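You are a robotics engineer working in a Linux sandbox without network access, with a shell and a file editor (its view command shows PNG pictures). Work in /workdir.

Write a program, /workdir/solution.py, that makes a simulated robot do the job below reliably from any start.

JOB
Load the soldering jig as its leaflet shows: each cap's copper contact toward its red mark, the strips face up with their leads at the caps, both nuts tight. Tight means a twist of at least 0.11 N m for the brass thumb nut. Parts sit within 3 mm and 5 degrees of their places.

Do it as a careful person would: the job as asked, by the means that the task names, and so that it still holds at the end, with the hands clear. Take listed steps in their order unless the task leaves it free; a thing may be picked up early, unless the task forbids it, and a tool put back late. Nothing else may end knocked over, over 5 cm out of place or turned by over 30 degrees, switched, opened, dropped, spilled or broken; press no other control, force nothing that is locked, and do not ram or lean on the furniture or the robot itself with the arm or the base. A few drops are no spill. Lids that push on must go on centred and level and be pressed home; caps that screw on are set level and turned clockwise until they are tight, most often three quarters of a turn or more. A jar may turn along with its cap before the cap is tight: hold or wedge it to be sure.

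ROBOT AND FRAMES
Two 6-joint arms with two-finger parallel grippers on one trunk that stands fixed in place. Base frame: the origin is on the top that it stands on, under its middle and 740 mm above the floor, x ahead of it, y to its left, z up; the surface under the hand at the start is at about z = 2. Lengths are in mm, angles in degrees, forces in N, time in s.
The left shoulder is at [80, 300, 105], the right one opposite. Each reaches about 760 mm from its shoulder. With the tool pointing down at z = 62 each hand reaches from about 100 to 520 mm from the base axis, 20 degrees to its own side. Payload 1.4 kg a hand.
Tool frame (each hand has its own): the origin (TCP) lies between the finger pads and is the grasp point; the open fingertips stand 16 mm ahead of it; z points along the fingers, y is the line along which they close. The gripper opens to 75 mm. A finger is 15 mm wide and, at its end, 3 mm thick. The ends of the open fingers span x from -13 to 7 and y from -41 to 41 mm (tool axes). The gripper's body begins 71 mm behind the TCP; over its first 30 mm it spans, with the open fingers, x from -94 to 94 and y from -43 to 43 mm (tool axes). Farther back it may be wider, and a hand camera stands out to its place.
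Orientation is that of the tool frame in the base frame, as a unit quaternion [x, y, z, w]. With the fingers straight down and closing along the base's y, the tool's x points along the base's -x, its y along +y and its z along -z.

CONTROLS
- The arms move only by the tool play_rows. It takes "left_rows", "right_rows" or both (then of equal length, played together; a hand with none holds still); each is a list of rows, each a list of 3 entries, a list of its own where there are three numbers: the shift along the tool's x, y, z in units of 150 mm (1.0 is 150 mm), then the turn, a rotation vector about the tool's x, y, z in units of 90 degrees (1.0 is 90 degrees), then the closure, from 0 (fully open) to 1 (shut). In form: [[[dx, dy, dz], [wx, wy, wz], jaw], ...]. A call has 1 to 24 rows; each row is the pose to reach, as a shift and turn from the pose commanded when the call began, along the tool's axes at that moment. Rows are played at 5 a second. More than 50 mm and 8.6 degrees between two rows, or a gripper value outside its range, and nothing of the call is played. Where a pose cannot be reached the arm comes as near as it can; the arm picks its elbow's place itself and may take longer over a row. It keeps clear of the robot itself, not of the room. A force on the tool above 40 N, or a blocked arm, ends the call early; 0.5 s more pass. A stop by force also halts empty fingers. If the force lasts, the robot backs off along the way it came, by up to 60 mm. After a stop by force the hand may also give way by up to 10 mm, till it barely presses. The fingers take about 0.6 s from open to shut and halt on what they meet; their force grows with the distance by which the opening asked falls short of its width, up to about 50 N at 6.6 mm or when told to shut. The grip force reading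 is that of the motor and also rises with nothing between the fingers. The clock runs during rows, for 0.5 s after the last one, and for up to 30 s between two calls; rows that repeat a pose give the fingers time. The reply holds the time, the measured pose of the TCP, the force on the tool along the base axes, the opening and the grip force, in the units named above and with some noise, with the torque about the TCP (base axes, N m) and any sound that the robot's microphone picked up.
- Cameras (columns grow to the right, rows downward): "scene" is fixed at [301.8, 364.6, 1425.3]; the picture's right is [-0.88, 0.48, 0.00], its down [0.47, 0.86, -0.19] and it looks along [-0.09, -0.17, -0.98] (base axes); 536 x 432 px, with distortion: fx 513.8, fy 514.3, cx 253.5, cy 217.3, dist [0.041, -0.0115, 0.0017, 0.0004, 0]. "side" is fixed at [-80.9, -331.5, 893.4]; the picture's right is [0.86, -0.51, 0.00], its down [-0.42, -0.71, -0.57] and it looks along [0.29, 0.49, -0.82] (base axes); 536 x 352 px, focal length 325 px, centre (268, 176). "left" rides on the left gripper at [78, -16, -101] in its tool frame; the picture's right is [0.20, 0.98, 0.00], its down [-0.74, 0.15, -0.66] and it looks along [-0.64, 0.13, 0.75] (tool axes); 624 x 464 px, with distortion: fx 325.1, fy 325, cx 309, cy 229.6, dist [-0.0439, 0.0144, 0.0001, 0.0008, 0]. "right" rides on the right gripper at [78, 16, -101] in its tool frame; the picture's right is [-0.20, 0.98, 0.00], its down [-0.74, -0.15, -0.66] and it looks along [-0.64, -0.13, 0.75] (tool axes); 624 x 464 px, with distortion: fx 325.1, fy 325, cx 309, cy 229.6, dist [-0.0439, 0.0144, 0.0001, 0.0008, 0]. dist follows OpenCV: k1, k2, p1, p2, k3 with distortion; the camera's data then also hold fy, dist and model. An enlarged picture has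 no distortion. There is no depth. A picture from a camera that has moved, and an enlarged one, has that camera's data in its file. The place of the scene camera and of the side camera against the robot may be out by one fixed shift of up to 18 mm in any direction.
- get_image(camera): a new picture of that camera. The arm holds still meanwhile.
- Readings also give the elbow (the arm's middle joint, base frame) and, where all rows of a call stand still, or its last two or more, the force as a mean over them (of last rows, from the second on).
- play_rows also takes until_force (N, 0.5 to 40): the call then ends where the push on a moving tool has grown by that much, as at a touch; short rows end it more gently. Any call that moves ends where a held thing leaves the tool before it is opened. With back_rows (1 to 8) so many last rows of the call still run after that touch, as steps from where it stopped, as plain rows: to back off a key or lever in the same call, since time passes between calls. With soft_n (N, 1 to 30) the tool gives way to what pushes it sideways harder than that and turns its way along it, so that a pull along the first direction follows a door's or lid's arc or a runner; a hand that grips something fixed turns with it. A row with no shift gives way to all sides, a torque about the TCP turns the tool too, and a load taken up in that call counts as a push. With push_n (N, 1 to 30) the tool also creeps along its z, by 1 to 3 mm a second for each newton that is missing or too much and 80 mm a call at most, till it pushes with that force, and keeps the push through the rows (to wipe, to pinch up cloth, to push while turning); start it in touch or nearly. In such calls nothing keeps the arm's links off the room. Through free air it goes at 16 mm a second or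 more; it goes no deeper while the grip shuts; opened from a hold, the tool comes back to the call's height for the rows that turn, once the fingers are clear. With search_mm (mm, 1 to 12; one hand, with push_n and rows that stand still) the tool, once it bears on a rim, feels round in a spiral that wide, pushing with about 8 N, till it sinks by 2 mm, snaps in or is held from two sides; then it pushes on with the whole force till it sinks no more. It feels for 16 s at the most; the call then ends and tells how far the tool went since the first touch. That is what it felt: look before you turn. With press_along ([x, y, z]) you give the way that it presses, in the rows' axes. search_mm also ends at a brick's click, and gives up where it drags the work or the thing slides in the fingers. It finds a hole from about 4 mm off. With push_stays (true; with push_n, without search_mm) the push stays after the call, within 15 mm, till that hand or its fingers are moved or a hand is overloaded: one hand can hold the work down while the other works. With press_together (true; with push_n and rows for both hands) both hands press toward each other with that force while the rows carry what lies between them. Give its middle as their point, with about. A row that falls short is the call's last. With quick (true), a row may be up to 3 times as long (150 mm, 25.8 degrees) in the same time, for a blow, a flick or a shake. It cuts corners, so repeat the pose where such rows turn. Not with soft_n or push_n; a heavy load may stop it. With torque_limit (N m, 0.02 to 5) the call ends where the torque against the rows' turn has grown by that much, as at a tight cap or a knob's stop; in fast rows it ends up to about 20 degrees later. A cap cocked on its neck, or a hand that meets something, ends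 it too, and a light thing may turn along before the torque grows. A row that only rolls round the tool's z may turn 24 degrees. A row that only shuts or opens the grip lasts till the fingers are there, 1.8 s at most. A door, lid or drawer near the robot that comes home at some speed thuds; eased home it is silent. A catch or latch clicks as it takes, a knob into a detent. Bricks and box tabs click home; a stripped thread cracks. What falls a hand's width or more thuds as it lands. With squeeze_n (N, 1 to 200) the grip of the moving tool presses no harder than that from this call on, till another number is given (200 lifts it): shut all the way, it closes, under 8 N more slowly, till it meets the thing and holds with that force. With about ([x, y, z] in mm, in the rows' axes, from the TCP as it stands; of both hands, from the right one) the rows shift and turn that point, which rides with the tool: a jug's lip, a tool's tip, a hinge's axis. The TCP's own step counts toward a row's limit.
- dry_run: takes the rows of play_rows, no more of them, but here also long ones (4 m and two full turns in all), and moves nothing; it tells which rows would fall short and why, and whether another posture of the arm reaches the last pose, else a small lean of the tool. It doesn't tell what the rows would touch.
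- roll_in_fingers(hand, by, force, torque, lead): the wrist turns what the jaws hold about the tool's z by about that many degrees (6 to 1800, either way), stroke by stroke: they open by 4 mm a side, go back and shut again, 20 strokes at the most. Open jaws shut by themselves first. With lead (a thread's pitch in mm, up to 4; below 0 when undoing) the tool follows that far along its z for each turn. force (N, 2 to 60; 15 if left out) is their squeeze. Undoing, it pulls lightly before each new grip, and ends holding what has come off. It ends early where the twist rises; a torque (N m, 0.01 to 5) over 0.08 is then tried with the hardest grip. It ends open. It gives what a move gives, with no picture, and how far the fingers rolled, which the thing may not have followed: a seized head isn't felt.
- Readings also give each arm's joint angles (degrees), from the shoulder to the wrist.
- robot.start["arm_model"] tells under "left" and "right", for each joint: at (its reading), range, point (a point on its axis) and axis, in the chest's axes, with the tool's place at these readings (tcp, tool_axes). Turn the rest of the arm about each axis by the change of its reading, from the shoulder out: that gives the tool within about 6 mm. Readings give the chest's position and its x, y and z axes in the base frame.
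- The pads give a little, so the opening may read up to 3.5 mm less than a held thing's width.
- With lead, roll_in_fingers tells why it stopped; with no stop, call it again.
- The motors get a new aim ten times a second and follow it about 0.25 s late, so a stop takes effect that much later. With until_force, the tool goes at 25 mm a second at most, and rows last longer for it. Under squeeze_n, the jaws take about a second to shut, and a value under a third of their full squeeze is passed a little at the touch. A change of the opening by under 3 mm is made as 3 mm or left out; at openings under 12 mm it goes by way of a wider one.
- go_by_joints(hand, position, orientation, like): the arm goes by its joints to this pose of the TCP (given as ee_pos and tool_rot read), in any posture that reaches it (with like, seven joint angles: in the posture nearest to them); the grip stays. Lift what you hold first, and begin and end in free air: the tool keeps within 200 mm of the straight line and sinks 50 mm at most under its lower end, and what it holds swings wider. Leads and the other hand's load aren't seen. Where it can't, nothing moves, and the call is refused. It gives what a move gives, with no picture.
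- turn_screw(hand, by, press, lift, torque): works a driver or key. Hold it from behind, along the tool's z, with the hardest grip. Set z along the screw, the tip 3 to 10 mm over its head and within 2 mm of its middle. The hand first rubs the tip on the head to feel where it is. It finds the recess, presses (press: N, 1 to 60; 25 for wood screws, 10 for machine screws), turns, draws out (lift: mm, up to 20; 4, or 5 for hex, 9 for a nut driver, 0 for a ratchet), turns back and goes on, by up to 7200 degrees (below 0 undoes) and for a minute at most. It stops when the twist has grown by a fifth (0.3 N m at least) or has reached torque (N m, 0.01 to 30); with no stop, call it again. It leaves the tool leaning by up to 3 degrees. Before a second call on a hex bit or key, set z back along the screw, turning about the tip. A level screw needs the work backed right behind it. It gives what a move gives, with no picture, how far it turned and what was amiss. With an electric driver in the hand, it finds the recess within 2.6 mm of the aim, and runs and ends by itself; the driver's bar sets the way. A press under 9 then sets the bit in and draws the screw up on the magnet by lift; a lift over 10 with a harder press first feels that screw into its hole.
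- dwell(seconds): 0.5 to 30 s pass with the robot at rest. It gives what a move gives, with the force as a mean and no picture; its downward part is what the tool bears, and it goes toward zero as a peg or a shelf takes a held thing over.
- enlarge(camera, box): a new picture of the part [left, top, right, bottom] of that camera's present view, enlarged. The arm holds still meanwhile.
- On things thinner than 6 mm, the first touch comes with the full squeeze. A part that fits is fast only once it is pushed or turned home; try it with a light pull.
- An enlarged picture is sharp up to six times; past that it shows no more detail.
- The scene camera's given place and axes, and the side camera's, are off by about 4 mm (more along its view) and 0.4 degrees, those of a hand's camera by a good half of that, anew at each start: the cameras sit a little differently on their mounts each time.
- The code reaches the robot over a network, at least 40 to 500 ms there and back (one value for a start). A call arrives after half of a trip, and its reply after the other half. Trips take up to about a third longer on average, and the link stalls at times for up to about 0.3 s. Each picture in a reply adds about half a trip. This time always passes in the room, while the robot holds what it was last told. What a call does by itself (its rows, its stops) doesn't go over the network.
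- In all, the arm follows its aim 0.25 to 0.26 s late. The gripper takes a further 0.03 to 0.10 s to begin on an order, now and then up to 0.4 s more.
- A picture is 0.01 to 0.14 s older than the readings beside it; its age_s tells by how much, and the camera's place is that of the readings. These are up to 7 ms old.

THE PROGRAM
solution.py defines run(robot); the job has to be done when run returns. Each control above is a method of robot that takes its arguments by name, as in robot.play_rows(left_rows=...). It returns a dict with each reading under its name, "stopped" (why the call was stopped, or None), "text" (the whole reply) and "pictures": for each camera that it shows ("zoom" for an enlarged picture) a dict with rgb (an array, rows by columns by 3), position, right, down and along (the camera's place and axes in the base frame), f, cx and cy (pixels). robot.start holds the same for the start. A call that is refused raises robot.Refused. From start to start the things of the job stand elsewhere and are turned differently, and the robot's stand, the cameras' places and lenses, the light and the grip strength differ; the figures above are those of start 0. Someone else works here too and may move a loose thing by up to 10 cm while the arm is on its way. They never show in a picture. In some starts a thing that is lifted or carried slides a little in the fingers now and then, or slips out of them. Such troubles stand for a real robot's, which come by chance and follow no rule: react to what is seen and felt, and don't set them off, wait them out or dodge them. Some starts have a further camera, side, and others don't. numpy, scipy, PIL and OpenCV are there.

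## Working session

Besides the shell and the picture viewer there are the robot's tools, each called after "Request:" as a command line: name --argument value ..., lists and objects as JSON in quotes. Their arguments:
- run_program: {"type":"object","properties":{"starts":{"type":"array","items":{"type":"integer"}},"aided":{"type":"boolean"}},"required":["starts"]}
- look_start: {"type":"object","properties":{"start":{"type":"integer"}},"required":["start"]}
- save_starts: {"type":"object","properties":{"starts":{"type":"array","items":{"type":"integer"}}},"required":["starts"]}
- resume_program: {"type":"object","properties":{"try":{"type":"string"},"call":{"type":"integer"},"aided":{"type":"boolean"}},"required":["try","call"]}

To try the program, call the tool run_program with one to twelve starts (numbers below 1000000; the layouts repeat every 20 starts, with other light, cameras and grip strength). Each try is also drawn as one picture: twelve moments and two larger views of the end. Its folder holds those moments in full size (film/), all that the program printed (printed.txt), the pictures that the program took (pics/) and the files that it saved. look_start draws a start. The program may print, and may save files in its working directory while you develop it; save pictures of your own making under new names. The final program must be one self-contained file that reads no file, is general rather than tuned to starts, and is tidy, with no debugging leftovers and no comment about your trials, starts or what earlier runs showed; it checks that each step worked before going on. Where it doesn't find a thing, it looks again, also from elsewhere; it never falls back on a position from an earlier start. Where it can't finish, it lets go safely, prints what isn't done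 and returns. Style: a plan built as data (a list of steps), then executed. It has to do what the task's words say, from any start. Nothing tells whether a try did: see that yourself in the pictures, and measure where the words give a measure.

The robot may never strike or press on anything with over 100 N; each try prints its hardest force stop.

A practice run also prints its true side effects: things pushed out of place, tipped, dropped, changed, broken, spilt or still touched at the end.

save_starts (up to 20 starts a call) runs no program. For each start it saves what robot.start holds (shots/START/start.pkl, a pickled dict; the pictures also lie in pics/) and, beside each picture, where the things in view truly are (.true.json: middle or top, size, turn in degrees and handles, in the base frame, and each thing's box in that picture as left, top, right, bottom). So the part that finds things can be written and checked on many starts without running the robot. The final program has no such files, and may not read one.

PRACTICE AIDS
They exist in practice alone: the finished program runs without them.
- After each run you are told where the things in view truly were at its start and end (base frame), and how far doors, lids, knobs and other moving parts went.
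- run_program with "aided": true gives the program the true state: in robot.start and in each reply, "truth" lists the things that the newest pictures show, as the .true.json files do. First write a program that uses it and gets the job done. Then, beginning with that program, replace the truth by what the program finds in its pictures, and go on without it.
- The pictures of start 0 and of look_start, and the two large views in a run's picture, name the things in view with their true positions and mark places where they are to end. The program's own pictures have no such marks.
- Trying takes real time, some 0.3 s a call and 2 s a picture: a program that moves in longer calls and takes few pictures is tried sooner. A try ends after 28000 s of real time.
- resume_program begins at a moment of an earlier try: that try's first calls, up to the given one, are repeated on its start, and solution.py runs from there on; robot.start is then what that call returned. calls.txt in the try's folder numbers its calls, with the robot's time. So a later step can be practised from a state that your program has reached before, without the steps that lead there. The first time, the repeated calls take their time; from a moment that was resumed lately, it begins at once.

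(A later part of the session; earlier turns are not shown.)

View /tmp/a.png

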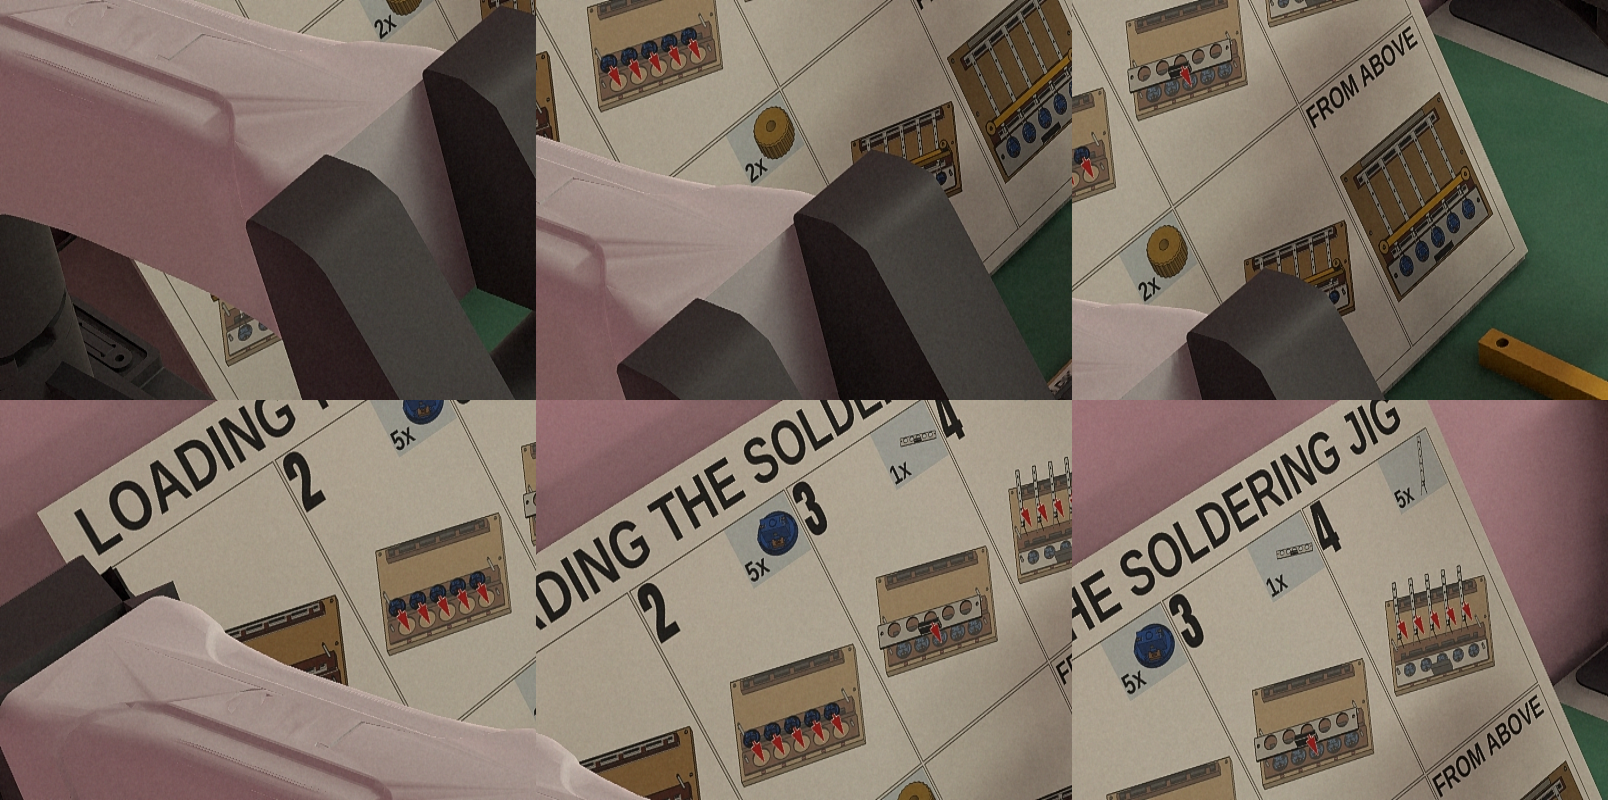

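View /tmp/b.png

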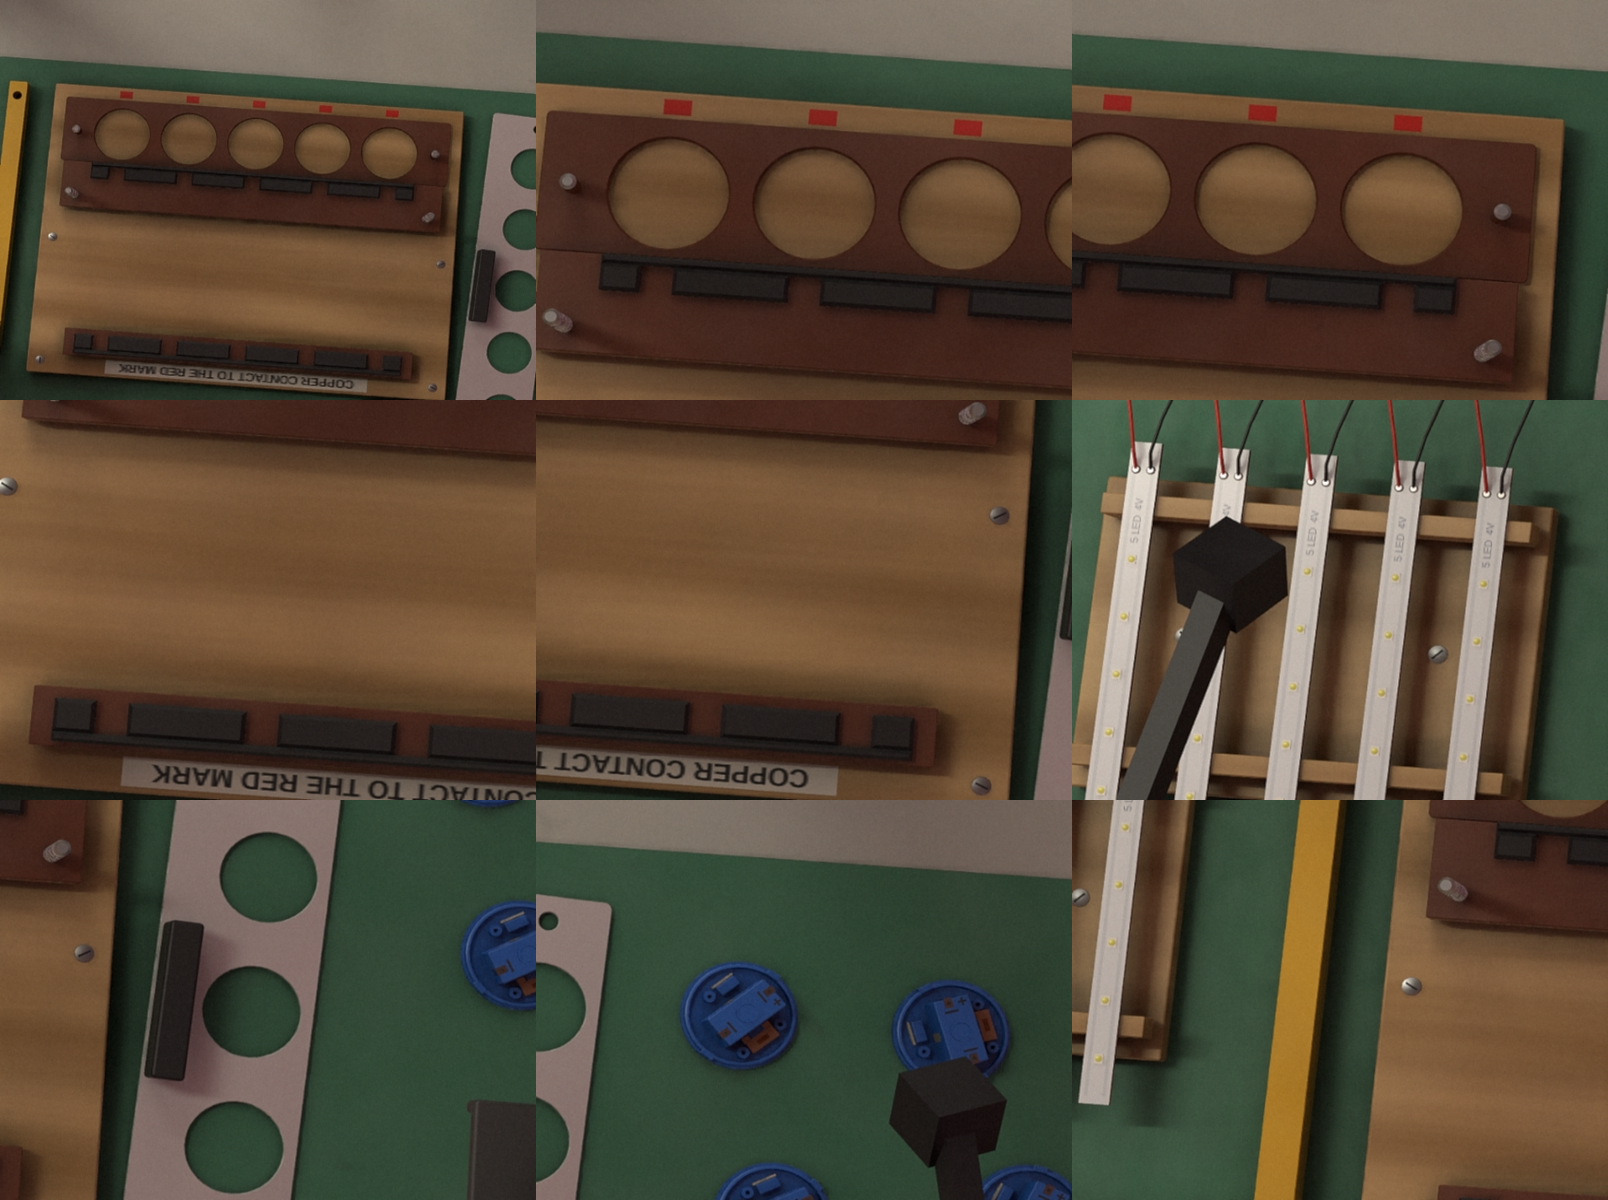

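View /workdir/runs/002_start11/film.png

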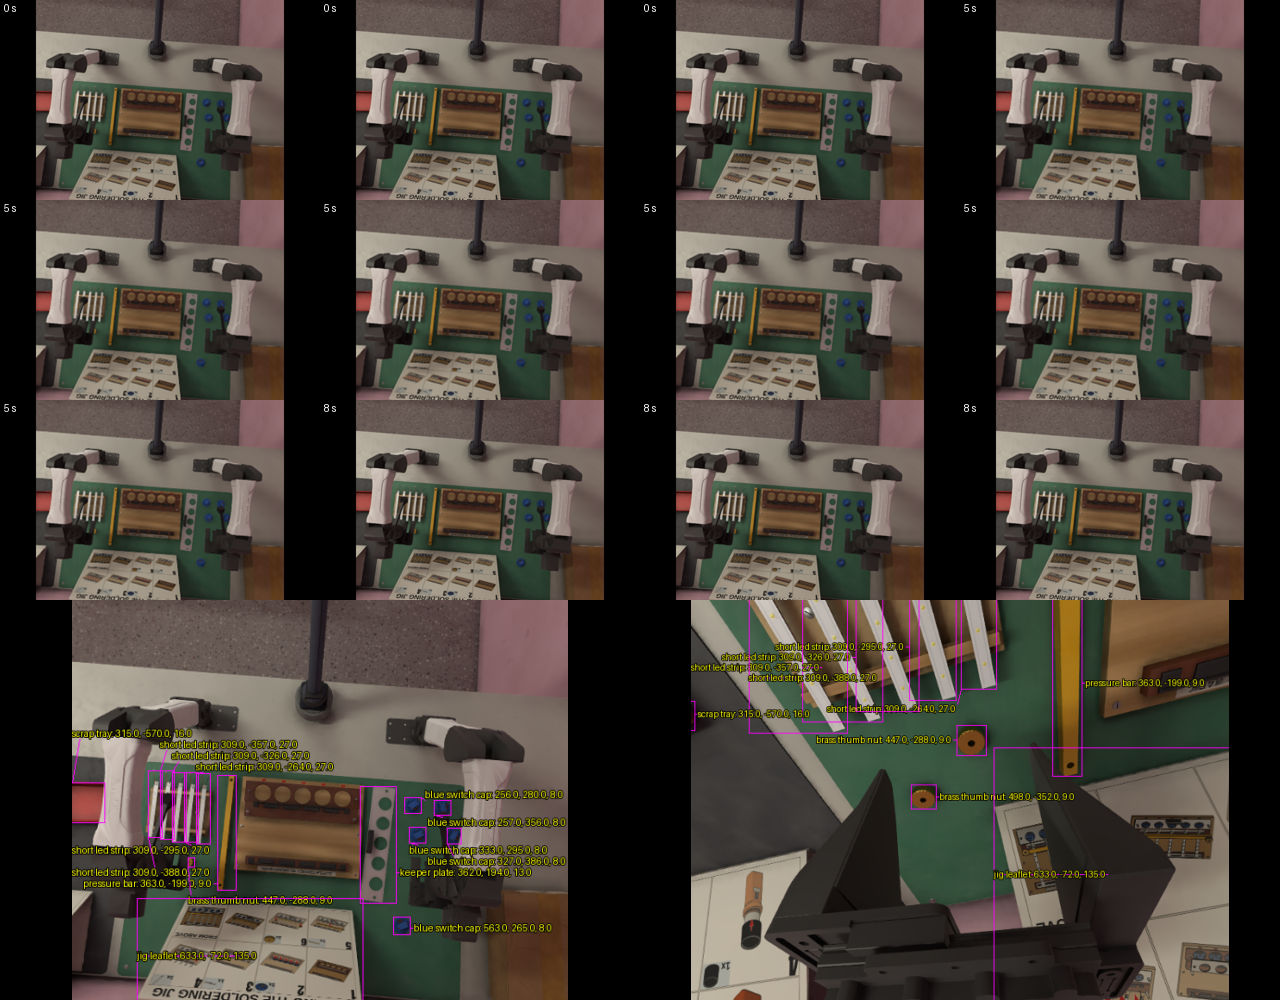

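```bash
cd /workdir && cat > solution.py <<'E'
import numpy as np, cv2
def run(robot):
    # start 9 scene
    for u,v in [(293,72),(324,88),(357,108),(398,135),(277,120),(308,139),(343,152),(373,171)]:
        w=22
        r=robot.enlarge(camera='scene',box=[int(u-w*1.3),int(v-w),int(u+w*1.3),int(v+w)])
        print(r['text'])
E
python3 -c "
import pickle,cv2
d=pickle.load(open('shots/9/start.pkl','rb'))
cv2.imwrite('/tmp/a.png',cv2.resize(d['pictures']['side']['rgb'][:,:,::-1],None,fx=2,fy=2))"
```

```text
(no output)
```

Request:
run_program --starts '[9]' --aided true

```text
start 9: the program ran to its end; ended at 1 s after 8 calls; force stops 0; side effects: none; picture: runs/003_start9/film.png
truly, at the start (base frame, mm): blue switch cap middle [252.0, 458.0, 8.0], turned -154.0 degrees; short led strip middle [309.0, -114.0, 27.0], turned 180.0 degrees; blue switch cap middle [306.0, 535.0, 8.0], turned -119.0 degrees; short led strip middle [309.0, -145.0, 27.0], turned 180.0 degrees; blue switch cap middle [349.0, 467.0, 8.0], turned 172.0 degrees; short led strip middle [309.0, -176.0, 27.0], turned 180.0 degrees; blue switch cap middle [480.0, 519.0, 8.0], turned 94.0 degrees; short led strip middle [309.0, -207.0, 27.0], turned 180.0 degrees; blue switch cap middle [453.0, 439.0, 8.0], turned -71.0 degrees; short led strip middle [309.0, -238.0, 27.0], turned 180.0 degrees; keeper plate middle [366.0, 356.0, 13.0], turned 4.0 degrees; pressure bar middle [371.0, -40.0, 9.0], turned 6.0 degrees; brass thumb nut middle [436.0, -201.0, 9.0], turned -8.0 degrees; brass thumb nut middle [497.0, -239.0, 9.0], turned 16.0 degrees; scrap tray middle [315.0, -420.0, 16.0], turned -87.0 degrees; flashlight middle [325.0, -580.0, 71.0], turned -90.0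 degrees
truly, at the end (base frame, mm): blue switch cap middle [252.0, 458.0, 8.0], turned -154.0 degrees; short led strip middle [309.0, -114.0, 27.0], turned 180.0 degrees; blue switch cap middle [306.0, 535.0, 8.0], turned -119.0 degrees; short led strip middle [309.0, -145.0, 27.0], turned 180.0 degrees; blue switch cap middle [349.0, 467.0, 8.0], turned 172.0 degrees; short led strip middle [309.0, -176.0, 27.0], turned 180.0 degrees; blue switch cap middle [480.0, 519.0, 8.0], turned 94.0 degrees; short led strip middle [309.0, -207.0, 27.0], turned 180.0 degrees; blue switch cap middle [453.0, 439.0, 8.0], turned -71.0 degrees; short led strip middle [309.0, -238.0, 27.0], turned 180.0 degrees; keeper plate middle [366.0, 356.0, 13.0], turned 4.0 degrees; pressure bar middle [371.0, -40.0, 9.0], turned 6.0 degrees; brass thumb nut middle [436.0, -201.0, 9.0], turned -8.0 degrees; brass thumb nut middle [497.0, -239.0, 9.0], turned 16.0 degrees; scrap tray middle [315.0, -420.0, 16.0], turned -87.0 degrees; flashlight middle [325.0, -580.0, 71.0], turned -90.0 degrees
9.43 times; it has an f, cx and cy of its own
9.45 times; it has an f, cx and cy of its own
9.47 times; it has an f, cx and cy of its own
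9.52 times; it has an f, cx and cy of its own
9.43 times; it has an f, cx and cy of its own
9.43 times; it has an f, cx and cy of its own
9.45 times; it has an f, cx and cy of its own
9.49 times; it has an f, cx and cy of its own
```

```bash
cd /workdir && python3 -c "
import cv2,glob,numpy as np
f=sorted(glob.glob('runs/003_start9/pics/*zoom*.png'));print(f)
im=[cv2.resize(cv2.imread(x),(500,390)) for x in f]
cv2.imwrite('/tmp/a.png',np.vstack([np.hstack(im[0:4]),np.hstack(im[4:8])]))
"
```

```text
['runs/003_start9/pics/001_zoom.png', 'runs/003_start9/pics/002_zoom.png', 'runs/003_start9/pics/003_zoom.png', 'runs/003_start9/pics/004_zoom.png', 'runs/003_start9/pics/005_zoom.png', 'runs/003_start9/pics/006_zoom.png', 'runs/003_start9/pics/007_zoom.png', 'runs/003_start9/pics/008_zoom.png']
```

View /tmp/a.png

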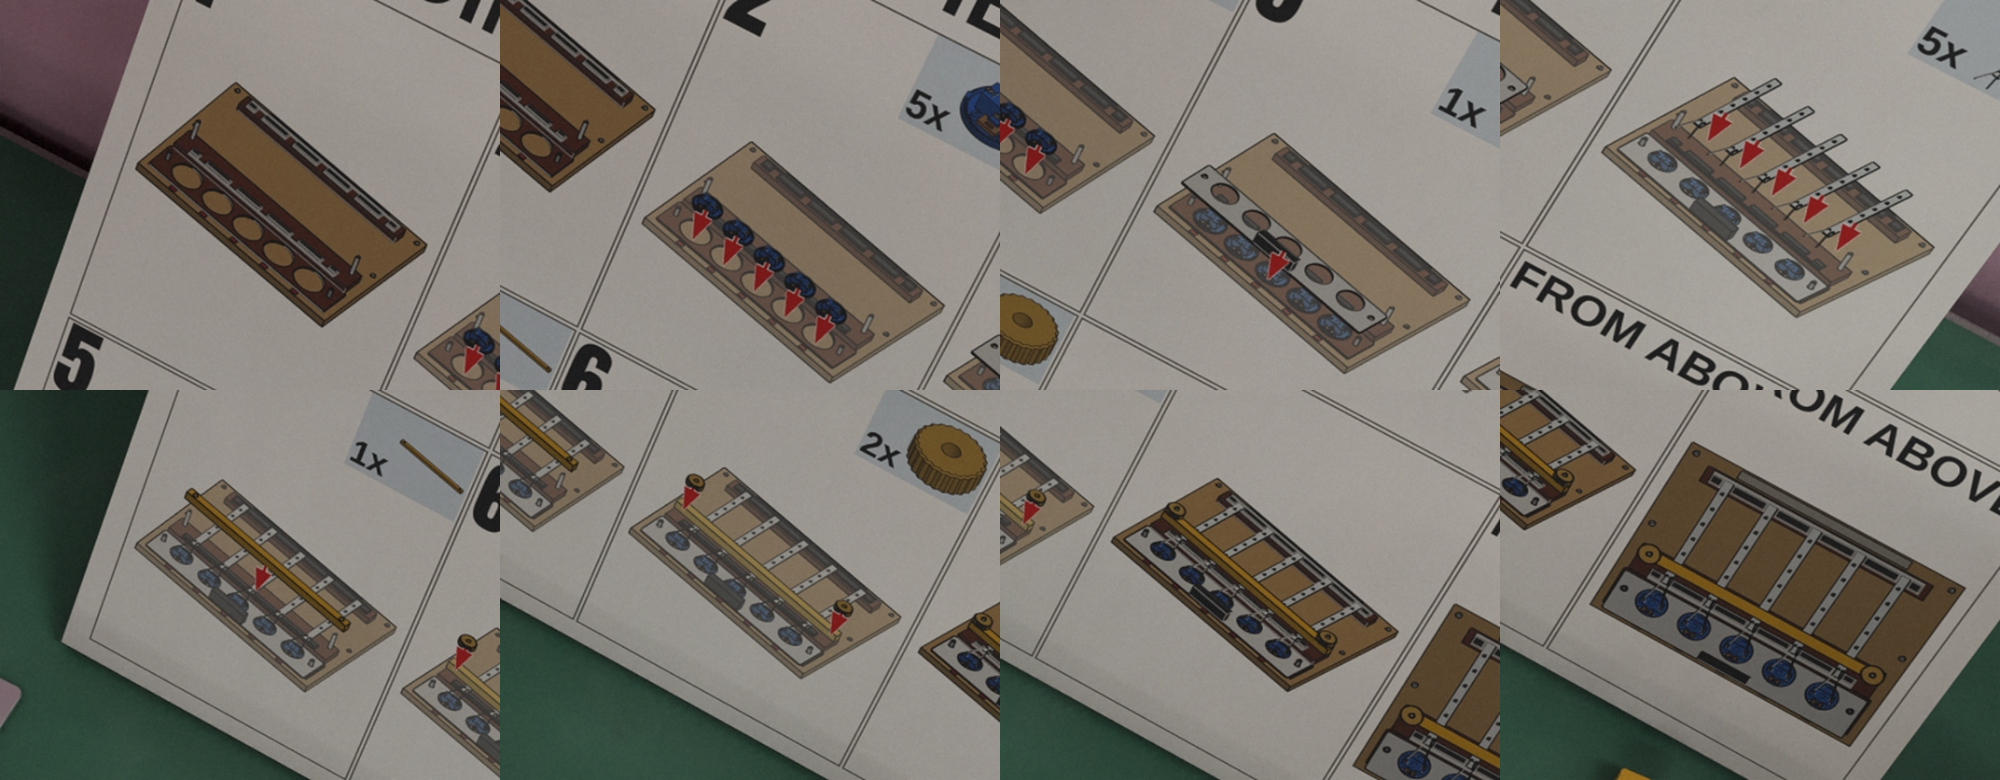

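```bash
mkdir -p /workdir/dev && cd /workdir && cat > dev/base.py <<'E'
import numpy as np, cv2, pickle, time
from scipy.spatial.transform import Rotation as Rot
np.set_printoptions(precision=2,suppress=True,linewidth=170)
def rv(v): return Rot.from_rotvec(np.radians(v)).as_matrix()
def vec(R): return np.degrees(Rot.from_matrix(R).as_rotvec())
def pose(R=np.eye(3),p=(0,0,0)):
    T=np.eye(4);T[:3,:3]=R;T[:3,3]=p;return T
inv=np.linalg.inv
DOWN=np.diag([-1.,1,-1])
def tool(p,yaw=0,pitch=0,roll=0):
    return pose(rv([0,0,yaw])@rv([0,-pitch,0])@rv([roll,0,0])@DOWN,p)
def read(r,h): return pose(Rot.from_quat(r[h+'_tool_rot']).as_matrix(),r[h+'_ee_pos'])
class Rec:
    def __init__(s,robot): s.r=robot; s.log=[('start',{},robot.start,0)]; s.last=robot.start
    def __getattr__(s,n):
        def f(**k):
            t=time.time(); r=getattr(s.r,n)(**k); s.log.append((n,k,r,time.time()-t))
            if 'left_ee_pos' in r: s.last=r
            return r
        return f
    def save(s,n='log.pkl'): pickle.dump(s.log,open(n,'wb'))
class Arm:
    def __init__(s,R,h): s.R=R;s.h=h;s.cmd=read(R.last,h);s.jaw=0
    def now(s): return read(s.R.last,s.h)
    def joints(s,T):
        r=s.R.go_by_joints(hand=s.h,position=T[:3,3].tolist(),orientation=Rot.from_matrix(T[:3,:3]).as_quat().tolist()); s.cmd=T.copy(); return r
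    def move(s,T,step=30,astep=7,hold=0,**k):
        D=inv(s.cmd)@T; d=D[:3,3]; w=vec(D[:3,:3])
        n=int(max(1,np.ceil(np.linalg.norm(d)/step),np.ceil(np.linalg.norm(w)/astep)))
        if n+hold>24:
            s.move(s.cmd@pose(rv(w/2),d/2),step,astep,**k); return s.move(T,step,astep,hold,**k)
        rows=[[(d*min(1,i/n)/150).tolist(),(w*min(1,i/n)/90).tolist(),s.jaw] for i in range(1,n+hold+1)]
        r=s.R.play_rows(**{s.h+'_rows':rows},**k); s.cmd=T.copy()
        if r['stopped']: print('STOPPED',r['stopped'])
        return r
    def err(s,T=None):
        T=s.cmd if T is None else T; N=s.now()
        return np.r_[N[:3,3]-T[:3,3],vec(N[:3,:3]@T[:3,:3].T)]
E
cat > dev/e1.py <<'E'
def run(robot):
    R=Rec(robot); L=Arm(R,'left'); Q=Arm(R,'right')
    try:
        r=L.move(L.cmd,hold=2); print(r['text'],list(r.get('pictures',{})),R.log[-1][3]); print(L.err())
        r=L.joints(tool([300,200,120],-20)); print(r['text'],R.log[-1][3]); print(L.err())
        r=R.dwell(seconds=1.0); print(L.err())
        for T in [tool([300,100,100],0),tool([300,0,80],-30),tool([300,0,60],-30),tool([300,0,80],-30)]:
            L.move(T); print(L.err(),R.last['left_contact_force'],R.log[-1][3])
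            R.dwell(seconds=1.0); print('  dwell',L.err())
        for ax in range(3):
            for sg in (1,-1):
                for i in range(8):
                    T=L.cmd.copy();T[ax,3]+=sg*0.7; L.move(T); print(ax,sg,L.now()[:3,3],L.err(),R.last['left_contact_force'])
        t=time.time(); r=R.get_image(camera='left'); print(r['text'],time.time()-t)
        r=R.dry_run(left_rows=[[[0,-2,0],[0,0,0],0]]); print(r)
    finally: R.save()
E
cat dev/base.py dev/e1.py > solution.py
```

```text
(no output)
```

Request:
run_program --starts '[11]'

```text
start 11: the program ran to its end; ended at 68 s after 61 calls; force stops 0; side effects: none; picture: runs/004_start11/film.png
truly, at the start (base frame, mm): blue switch cap middle [256.0, 280.0, 8.0], turned 42.0 degrees; short led strip middle [309.0, -264.0, 27.0], turned 180.0 degrees; blue switch cap middle [257.0, 356.0, 8.0], turned 108.0 degrees; short led strip middle [309.0, -295.0, 27.0], turned 180.0 degrees; blue switch cap middle [333.0, 295.0, 8.0], turned 29.0 degrees; short led strip middle [309.0, -326.0, 27.0], turned 180.0 degrees; blue switch cap middle [327.0, 386.0, 8.0], turned 67.0 degrees; short led strip middle [309.0, -357.0, 27.0], turned 180.0 degrees; blue switch cap middle [563.0, 265.0, 8.0], turned -157.0 degrees; short led strip middle [309.0, -388.0, 27.0], turned 180.0 degrees; keeper plate middle [362.0, 194.0, 13.0], turned -4.0 degrees; pressure bar middle [363.0, -199.0, 9.0], turned 0.0 degrees; brass thumb nut middle [447.0, -288.0, 9.0], turned 63.0 degrees; brass thumb nut middle [498.0, -352.0, 9.0], turned 111.0 degrees; scrap tray middle [315.0, -570.0, 16.0], turned -87.0 degrees; jig leaflet middle [633.0, -72.0, 135.0], turned -90.0 degrees
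truly, at the end (base frame, mm): blue switch cap middle [256.0, 280.0, 8.0], turned 42.0 degrees; short led strip middle [309.0, -264.0, 27.0], turned 180.0 degrees; blue switch cap middle [257.0, 356.0, 8.0], turned 108.0 degrees; short led strip middle [309.0, -295.0, 27.0], turned 180.0 degrees; blue switch cap middle [333.0, 295.0, 8.0], turned 29.0 degrees; short led strip middle [309.0, -326.0, 27.0], turned 180.0 degrees; blue switch cap middle [327.0, 386.0, 8.0], turned 67.0 degrees; short led strip middle [309.0, -357.0, 27.0], turned 180.0 degrees; blue switch cap middle [563.0, 265.0, 8.0], turned -157.0 degrees; short led strip middle [309.0, -388.0, 27.0], turned 180.0 degrees; keeper plate middle [362.0, 194.0, 13.0], turned -4.0 degrees; pressure bar middle [363.0, -199.0, 9.0], turned 0.0 degrees; brass thumb nut middle [447.0, -288.0, 9.0], turned 63.0 degrees; brass thumb nut middle [498.0, -352.0, 9.0], turned 111.0 degrees; scrap tray middle [315.0, -570.0, 16.0], turned -87.0 degrees; jig leaflet middle [633.0, -72.0, 135.0], turned -90.0 degrees

1 1 [298.4   5.   78.5] [-1.6   0.1  -1.5   0.26  0.52  0.45] [3.0, -3.7, 0.4]
1 1 [298.9   5.2  78.9] [-1.1  -0.4  -1.1   0.23  0.41  0.45] [4.4, -4.2, 0.2]
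1 -1 [298.5   4.9  78.9] [-1.5   0.   -1.1   0.23  0.41  0.45] [2.4, -3.7, 1.2]
1 -1 [298.5   4.9  78.9] [-1.5   0.7  -1.1   0.23  0.41  0.45] [3.3, -2.6, 0.5]
1 -1 [299.2   4.   79.4] [-0.8   0.5  -0.6   0.12  0.44  0.45] [-2.3, 2.5, -2.1]
1 -1 [299.    3.6  79.7] [-1.    0.8  -0.3   0.09  0.33  0.34] [-1.5, 0.9, -2.2]
1 -1 [300.6   1.3  81.7] [ 0.6  -0.8   1.7  -0.36 -0.02  0.34] [-3.1, 3.6, -1.4]
1 -1 [300.1   0.9  81.4] [ 0.1  -0.5   1.4  -0.36 -0.02  0.2 ] [-2.6, 3.9, -0.9]
1 -1 [299.5   0.5  81.4] [-0.5  -0.2   1.4  -0.36 -0.02  0.09] [-0.5, 0.3, 0.7]
1 -1 [299.6  -0.6  80.8] [-0.4  -0.6   0.8  -0.36 -0.02  0.09] [-3.4, 5.0, -1.3]
2 1 [299.9  -0.4  81. ] [-0.1  -0.4   0.3  -0.36 -0.02  0.09] [-1.1, 1.4, -1.0]
2 1 [300.5  -0.4  81.7] [ 0.5  -0.4   0.3  -0.39 -0.13  0.09] [-2.9, 2.5, -1.5]
2 1 [300.5  -0.4  81.8] [ 0.5  -0.4  -0.3  -0.39 -0.13  0.09] [-1.6, 2.4, -0.8]
2 1 [301.   -1.2  83.5] [ 1.   -1.2   0.7  -0.53 -0.21  0.09] [-3.8, 3.8, -1.5]
2 1 [301.6  -0.6  83.5] [ 1.6  -0.6  -0.   -0.42 -0.24  0.2 ] [-1.4, 2.9, -1.4]
2 1 [301.2  -1.2  85. ] [ 1.2  -1.2   0.8  -0.53 -0.21  0.09] [-3.0, 3.1, -1.3]
2 1 [300.9  -1.1  85.2] [ 0.9  -1.1   0.3  -0.53 -0.21  0.09] [1.1, -1.3, 0.9]
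2 1 [300.5  -1.2  85.1] [ 0.5  -1.2  -0.5  -0.39 -0.13  0.09] [-1.7, 3.4, -1.0]
2 -1 [300.6  -1.3  85.2] [ 0.6  -1.3   0.3  -0.39 -0.13  0.09] [-1.9, 3.0, -1.3]
2 -1 [300.4  -1.4  85. ] [ 0.4  -1.4   0.8  -0.39 -0.13 -0.02] [1.0, -0.7, 1.0]
2 -1 [299.5  -0.   83.7] [-0.5   0.    0.2  -0.22  0.06  0.09] [2.2, -3.2, 1.0]
2 -1 [299.4  -0.1  83.6] [-0.6  -0.1   0.8  -0.22  0.06  0.09] [0.5, -0.5, -0.1]
2 -1 [298.4   0.9  82.5] [-1.6   0.9   0.4   0.09  0.33  0.09] [0.9, -1.3, -0.4]
2 -1 [298.5   1.   82.4] [-1.5   1.    1.    0.09  0.33  0.09] [-0.8, 2.0, 0.7]
2 -1 [298.4   1.3  81.1] [-1.6   1.3   0.4   0.12  0.44  0.09] [1.3, -0.7, 1.2]
2 -1 [298.4   1.3  80.6] [-1.6   1.3   0.6   0.12  0.44  0.09] [1.1, -1.0, 1.2]
taken 0.672940731048584
{'stopped': None, 'text': 'left hand would fall short: row 1 (row 1: joint 4 at its end (1 is at the shoulder); short by 186.0 mm and 0.0 degrees; no clear posture reaches the last pose from here)', 'left hand would fall short': 'row 1 (row 1: joint 4 at its end (1 is at the shoulder); short by 186.0 mm and 0.0 degrees; no clear posture reaches the last pose from here)', 'pictures': {}}
```

```bash
cd /workdir && ls runs/004_start11 runs/004_start11/pics . ; head -100 runs/004_start11/printed.txt
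```

```text
.:
dev
pics
runs
shots
solution.py
start0

runs/004_start11:
calls.txt
film
film.png
log.pkl
pics
printed.txt
solution.py

runs/004_start11/pics:
000_left.json
000_left.png
000_right.json
000_right.png
000_scene.json
000_scene.png
000_side.json
000_side.png
072_left.json
072_left.png
time: 1.3
left_ee_pos: [399.8, 296.6, 130.2]
left_tool_rot: [-0.003, 1.0, -0.004, 0.004]
left_contact_force: [-1.7, -0.2, -0.3]
left_mean force: [-0.03, 0.06, 0.04]
left_wrist_torque: [0.0, -0.01, 0.01]
left_gripper_width: 74.9
left_finger_force: 0.0
left_joint angles: [0.3, 24.8, 0.0, 72.9, 81.7, 89.6, 0.6]
left_elbow: [190.8, 299.0, 345.1]
right_ee_pos: [400.1, -297.0, 130.8]
right_tool_rot: [0.004, 1.0, 0.004, 0.005]
right_contact_force: [-1.8, 0.7, 0.3]
right_mean force: [-0.57, 0.23, -0.06]
right_wrist_torque: [0.02, -0.02, -0.04]
right_gripper_width: 74.9
right_finger_force: 0.1
right_joint angles: [0.2, 24.9, 0.0, 72.7, 81.9, 89.6, 0.7]
right_elbow: [190.9, -299.1, 344.0]
left joints allow a turn about the tool's z of: [120.0, -120.0]
chest position: [0.0, -0.1, 105.0]
chest axes: [[1.0, 0.0, 0.0], [0.0, 1.0, 0.0], [0.0, 0.0, 1.0]] [] 0.6122493743896484
[ 0.1 -0.2  0.   0.   0.   0. ]
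time: 2.6
left_ee_pos: [296.2, 201.0, 120.6]
left_tool_rot: [0.176, 0.984, -0.001, -0.012]
left_contact_force: [1.8, -0.5, 2.1]
left_wrist_torque: [0.02, 0.04, -0.04]
left_gripper_width: 74.9
left_finger_force: 0.1
left_joint angles: [22.2, 7.3, 0.0, 98.1, 76.0, 89.7, 1.9]
left_elbow: [109.8, 279.9, 367.0]
right_ee_pos: [400.1, -297.0, 130.8]
right_tool_rot: [0.004, 1.0, 0.004, 0.005]
right_contact_force: [-0.8, -0.7, 0.2]
right_wrist_torque: [-0.02, 0.0, -0.02]
right_gripper_width: 74.9
right_finger_force: 0.0
right_joint angles: [0.2, 24.9, 0.0, 72.7, 81.9, 89.6, 0.7]
right_elbow: [190.9, -299.1, 344.0]
chest position: [0.0, -0.1, 105.0]
chest axes: [[1.0, 0.0, 0.0], [0.0, 1.0, 0.0], [0.0, 0.0, 1.0]] 0.6881351470947266
[-3.8   1.    0.6   0.13  1.37 -0.28]
[-1.4  -0.5  -0.2   0.08  0.45 -0.15]
[-2.3   2.5   1.3   0.11  0.57 -1.83] [-2.7, 2.2, -1.5] 0.7616591453552246
  dwell [-2.2   0.8   1.    0.11  0.57 -0.23]
[ 2.   -2.4   0.2  -0.84 -0.49  0.68] [-3.7, 4.4, -1.6] 0.87581467628479
  dwell [ 1.3  -1.3  -0.3  -0.5  -0.1   0.45]
[-1.4   2.4   3.4   0.26  0.52  0.45] [-0.8, 0.9, 1.6] 0.6155147552490234
  dwell [-0.1   0.8   1.5  -0.05  0.25  0.45]
[ 3.1  -2.7  -1.2  -0.84 -0.49  0.45] [0.2, 1.2, -1.1] 0.46358776092529297
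  dwell [ 1.   -0.9  -0.4  -0.36 -0.02  0.45]
0 1 [301.1  -1.   79.5] [ 0.4  -1.   -0.5  -0.36 -0.02  0.45] [-0.8, 1.1, -0.6]
0 1 [302.3  -1.5  80.6] [ 0.9  -1.5   0.6  -0.5  -0.1   0.45] [-3.4, 3.5, -1.8]
0 1 [302.2  -1.4  80.6] [ 0.1  -1.4   0.6  -0.5  -0.1   0.45] [-2.4, 3.2, -1.5]
0 1 [302.7  -2.2  81.6] [-0.1  -2.2   1.6  -0.64 -0.18  0.45] [-3.2, 3.9, -1.1]
0 1 [302.9  -1.9  81.6] [-0.6  -1.9   1.6  -0.53 -0.21  0.45] [-2.2, 3.0, 0.3]
0 1 [303.6  -1.4  81.6] [-0.6  -1.4   1.6  -0.53 -0.21  0.45] [-3.3, 3.7, -1.6]
0 1 [303.7  -1.4  81.6] [-1.2  -1.4   1.6  -0.53 -0.21  0.45] [-2.8, 2.6, -1.3]
0 1 [304.7  -1.4  81.3] [-0.9  -1.4   1.3  -0.53 -0.21  0.45] [-4.0, 3.6, -1.1]
0 -1 [304.8  -1.8  81.1] [-0.1  -1.8   1.1  -0.53 -0.21  0.45] [-3.4, 3.2, -1.1]
0 -1 [304.7  -1.8  81.1] [ 0.5  -1.8   1.1  -0.53 -0.21  0.45] [-2.0, 2.4, -0.3]
0 -1 [304.2  -1.8  80.8] [ 0.7  -1.8   0.8  -0.5  -0.1   0.45] [-0.4, -1.3, 1.5]
0 -1 [303.   -1.1  79.8] [ 0.2  -1.1  -0.2  -0.36 -0.02  0.34] [2.3, -2.3, 0.6]
0 -1 [301.4  -0.1  78.8] [-0.7  -0.1  -1.2  -0.05  0.25  0.34] [2.6, -4.4, 0.7]
0 -1 [301.3  -0.   78.8] [-0.1  -0.   -1.2   0.06  0.22  0.34] [3.1, -3.9, 1.1]
0 -1 [301.   -0.1  78.7] [ 0.3  -0.1  -1.3   0.06  0.22  0.2 ] [3.4, -3.8, 1.0]
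0 -1 [299.6   0.3  78.2] [-0.4   0.3  -1.8   0.12  0.44  0.09] [3.2, -4.9, 0.7]
1 1 [299.4   0.8  77.7] [-0.6   0.1  -2.3   0.23  0.41  0.2 ] [4.0, -3.4, 0.9]
1 1 [299.7   1.2  78.5] [-0.3  -0.2  -1.5   0.12  0.44  0.2 ] [3.7, -4.5, 1.1]
1 1 [299.5   2.5  79. ] [-0.5   0.4  -1.    0.09  0.33  0.34] [3.0, -4.1, 1.6]
1 1 [299.    2.9  78.7] [-1.    0.1  -1.3   0.26  0.52  0.34] [2.8, -3.6, 1.4]
1 1 [298.6   3.5  79.3] [-1.4   0.   -0.7   0.23  0.41  0.34] [3.5, -3.6, 0.9]
1 1 [298.3   4.4  78.8] [-1.7   0.2  -1.2   0.26  0.52  0.34] [3.3, -4.4, 0.2]
1 1 [298.4   5.   78.5] [-1.6   0.1  -1.5   0.26  0.52  0.45] [3.0, -3.7, 0.4]
1 1 [298.9   5.2  78.9] [-1.1  -0.4  -1.1   0.23  0.41  0.45] [4.4, -4.2, 0.2]
1 -1 [298.5   4.9  78.9] [-1.5   0.   -1.1   0.23  0.41  0.45] [2.4, -3.7, 1.2]
1 -1 [298.5   4.9  78.9] [-1.5   0.7  -1.1   0.23  0.41  0.45] [3.3, -2.6, 0.5]
1 -1 [299.2   4.   79.4] [-0.8   0.5  -0.6   0.12  0.44  0.45] [-2.3, 2.5, -2.1]
1 -1 [299.    3.6  79.7] [-1.    0.8  -0.3   0.09  0.33  0.34] [-1.5, 0.9, -2.2]
1 -1 [300.6   1.3  81.7] [ 0.6  -0.8   1.7  -0.36 -0.02  0.34] [-3.1, 3.6, -1.4]
1 -1 [300.1   0.9  81.4] [ 0.1  -0.5   1.4  -0.36 -0.02  0.2 ] [-2.6, 3.9, -0.9]
1 -1 [299.5   0.5  81.4] [-0.5  -0.2   1.4  -0.36 -0.02  0.09] [-0.5, 0.3, 0.7]
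1 -1 [299.6  -0.6  80.8] [-0.4  -0.6   0.8  -0.36 -0.02  0.09] [-3.4, 5.0, -1.3]
2 1 [299.9  -0.4  81. ] [-0.1  -0.4   0.3  -0.36 -0.02  0.09] [-1.1, 1.4, -1.0]
2 1 [300.5  -0.4  81.7] [ 0.5  -0.4   0.3  -0.39 -0.13  0.09] [-2.9, 2.5, -1.5]
2 1 [300.5  -0.4  81.8] [ 0.5  -0.4  -0.3  -0.39 -0.13  0.09] [-1.6, 2.4, -0.8]
2 1 [301.   -1.2  83.5] [ 1.   -1.2   0.7  -0.53 -0.21  0.09] [-3.8, 3.8, -1.5]
2 1 [301.6  -0.6  83.5] [ 1.6  -0.6  -0.   -0.42 -0.24  0.2 ] [-1.4, 2.9, -1.4]
2 1 [301.2  -1.2  85. ] [ 1.2  -1.2   0.8  -0.53 -0.21  0.09] [-3.0, 3.1, -1.3]
2 1 [300.9  -1.1  85.2] [ 0.9  -1.1   0.3  -0.53 -0.21  0.09] [1.1, -1.3, 0.9]
2 1 [300.5  -1.2  85.1] [ 0.5  -1.2  -0.5  -0.39 -0.13  0.09] [-1.7, 3.4, -1.0]
2 -1 [300.6  -1.3  85.2] [ 0.6  -1.3   0.3  -0.39 -0.13  0.09] [-1.9, 3.0, -1.3]
2 -1 [300.4  -1.4  85. ] [ 0.4  -1.4   0.8  -0.39 -0.13 -0.02] [1.0, -0.7, 1.0]
2 -1 [299.5  -0.   83.7] [-0.5   0.    0.2  -0.22  0.06  0.09] [2.2, -3.2, 1.0]
2 -1 [299.4  -0.1  83.6] [-0.6  -0.1   0.8  -0.22  0.06  0.09] [0.5, -0.5, -0.1]
2 -1 [298.4   0.9  82.5] [-1.6   0.9   0.4   0.09  0.33  0.09] [0.9, -1.3, -0.4]
2 -1 [298.5   1.   82.4] [-1.5   1.    1.    0.09  0.33  0.09] [-0.8, 2.0, 0.7]
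2 -1 [298.4   1.3  81.1] [-1.6   1.3   0.4   0.12  0.44  0.09] [1.3, -0.7, 1.2]
2 -1 [298.4   1.3  80.6] [-1.6   1.3   0.6   0.12  0.44  0.09] [1.1, -1.0, 1.2]
```

```bash
cd /workdir && cat > /tmp/k.py <<'E'
exec(open('dev/base.py').read())
import glob
for s in range(20):
    d=pickle.load(open(f'shots/{s}/start.pkl','rb'))
    for h in ('left','right'):
        m=d['arm_model'][h]; P=np.array(m['point']);A=np.array(m['axis']);q=np.array(m['at']); tcp=np.array(m['tcp']); Rt=np.array(m['tool_axes']).T
        # undo to zero
        sc=[(P[i].copy(),A[i].copy()) for i in range(7)]
        T=np.eye(4); out=[]
        q0=np.array([0,0,0,90,0,90,0])
        for i in range(7):
            out.append((T[:3,:3]@P[i]+T[:3,3],T[:3,:3]@A[i]))
            Rm=rv(A[i]*(q0[i]-q[i])); T=T@pose(Rm,P[i]-Rm@P[i])
        M=T@pose(Rt,tcp)
        if s in(0,3,7):
            print(s,h,q); 
            for o in out: print('   ',o[0],np.round(o[1],3))
            print(M)
E
python3 /tmp/k.py | head -50
```

```text
0 left [ 0.22 24.55  0.   76.62 78.43 89.53  0.77]
    [ 60.  300.  -40.9] [ 0.  0. -1.]
    [ 80.   299.98   0.  ] [-0.  1.  0.]
    [ 80.   299.98   0.  ] [0. 0. 0.]
    [ 79.98 299.99 264.06] [-0.  1.  0.]
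    [325.   299.96 324.07] [-0.  1.  0.]
    [398.98 300.02 363.55] [0. 0. 1.]
    [434.31 299.96 324.01] [-1.  0.  0.]
[[ -0.    -0.     1.   565.31]
 [  0.     1.    -0.   299.97]
 [ -1.     0.    -0.   279.99]
 [  0.     0.     0.     1.  ]]
0 right [ 0.28 24.8   0.   72.98 81.81 89.53  0.77]
    [  60.  -300.   -40.9] [0. 0. 1.]
    [  80. -300.    0.] [-0.  1.  0.]
    [  80. -300.    0.] [0. 0. 0.]
    [  79.95 -299.94  264.03] [-0.  1.  0.]
    [ 324.98 -299.97  324.05] [-0.  1.  0.]
    [ 398.97 -300.06  363.52] [ 0.  0. -1.]
    [ 434.29 -300.06  324.07] [1. 0. 0.]
[[   0.     -0.      1.    565.28]
 [  -0.      1.      0.   -300.01]
 [  -1.      0.      0.    280.04]
 [   0.      0.      0.      1.  ]]
3 left [-45.96   4.24   0.    99.31  77.09  90.41 -45.46]
    [ 60.  300.  -40.9] [ 0.  0. -1.]
    [ 80.01 300.02   0.  ] [-0.  1.  0.]
    [ 80.01 300.02   0.  ] [0. 0. 0.]
    [ 80.01 299.97 264.02] [-0.  1.  0.]
    [324.95 299.99 324.08] [-0.  1.  0.]
    [399.01 299.98 363.59] [-0. -0.  1.]
    [434.26 299.98 324.1 ] [-1. -0. -0.]
[[  0.    -0.     1.   565.24]
 [ -0.     1.     0.   300.06]
 [ -1.    -0.     0.   280.1 ]
 [  0.     0.     0.     1.  ]]
3 right [ 0.23 24.89  0.   72.73 82.06 89.53  0.66]
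    [  60.  -300.   -40.9] [0. 0. 1.]
    [  80.   -299.98    0.  ] [-0.  1.  0.]
    [  80.   -299.98    0.  ] [0. 0. 0.]
    [  79.98 -299.94  264.01] [-0.  1. -0.]
    [ 324.99 -299.94  324.03] [-0.  1.  0.]
    [ 399.01 -300.    363.52] [-0. -0. -1.]
    [ 434.29 -299.93  324.03] [ 1.  0. -0.]
[[  -0.     -0.      1.    565.26]
 [  -0.      1.      0.   -299.92]
 [  -1.     -0.     -0.    280.  ]
 [   0.      0.      0.      1.  ]]
7 left [ 0.25 24.86  0.   72.67 81.91 89.45  0.66]
    [ 60.  300.  -40.9] [ 0.  0. -1.]
```

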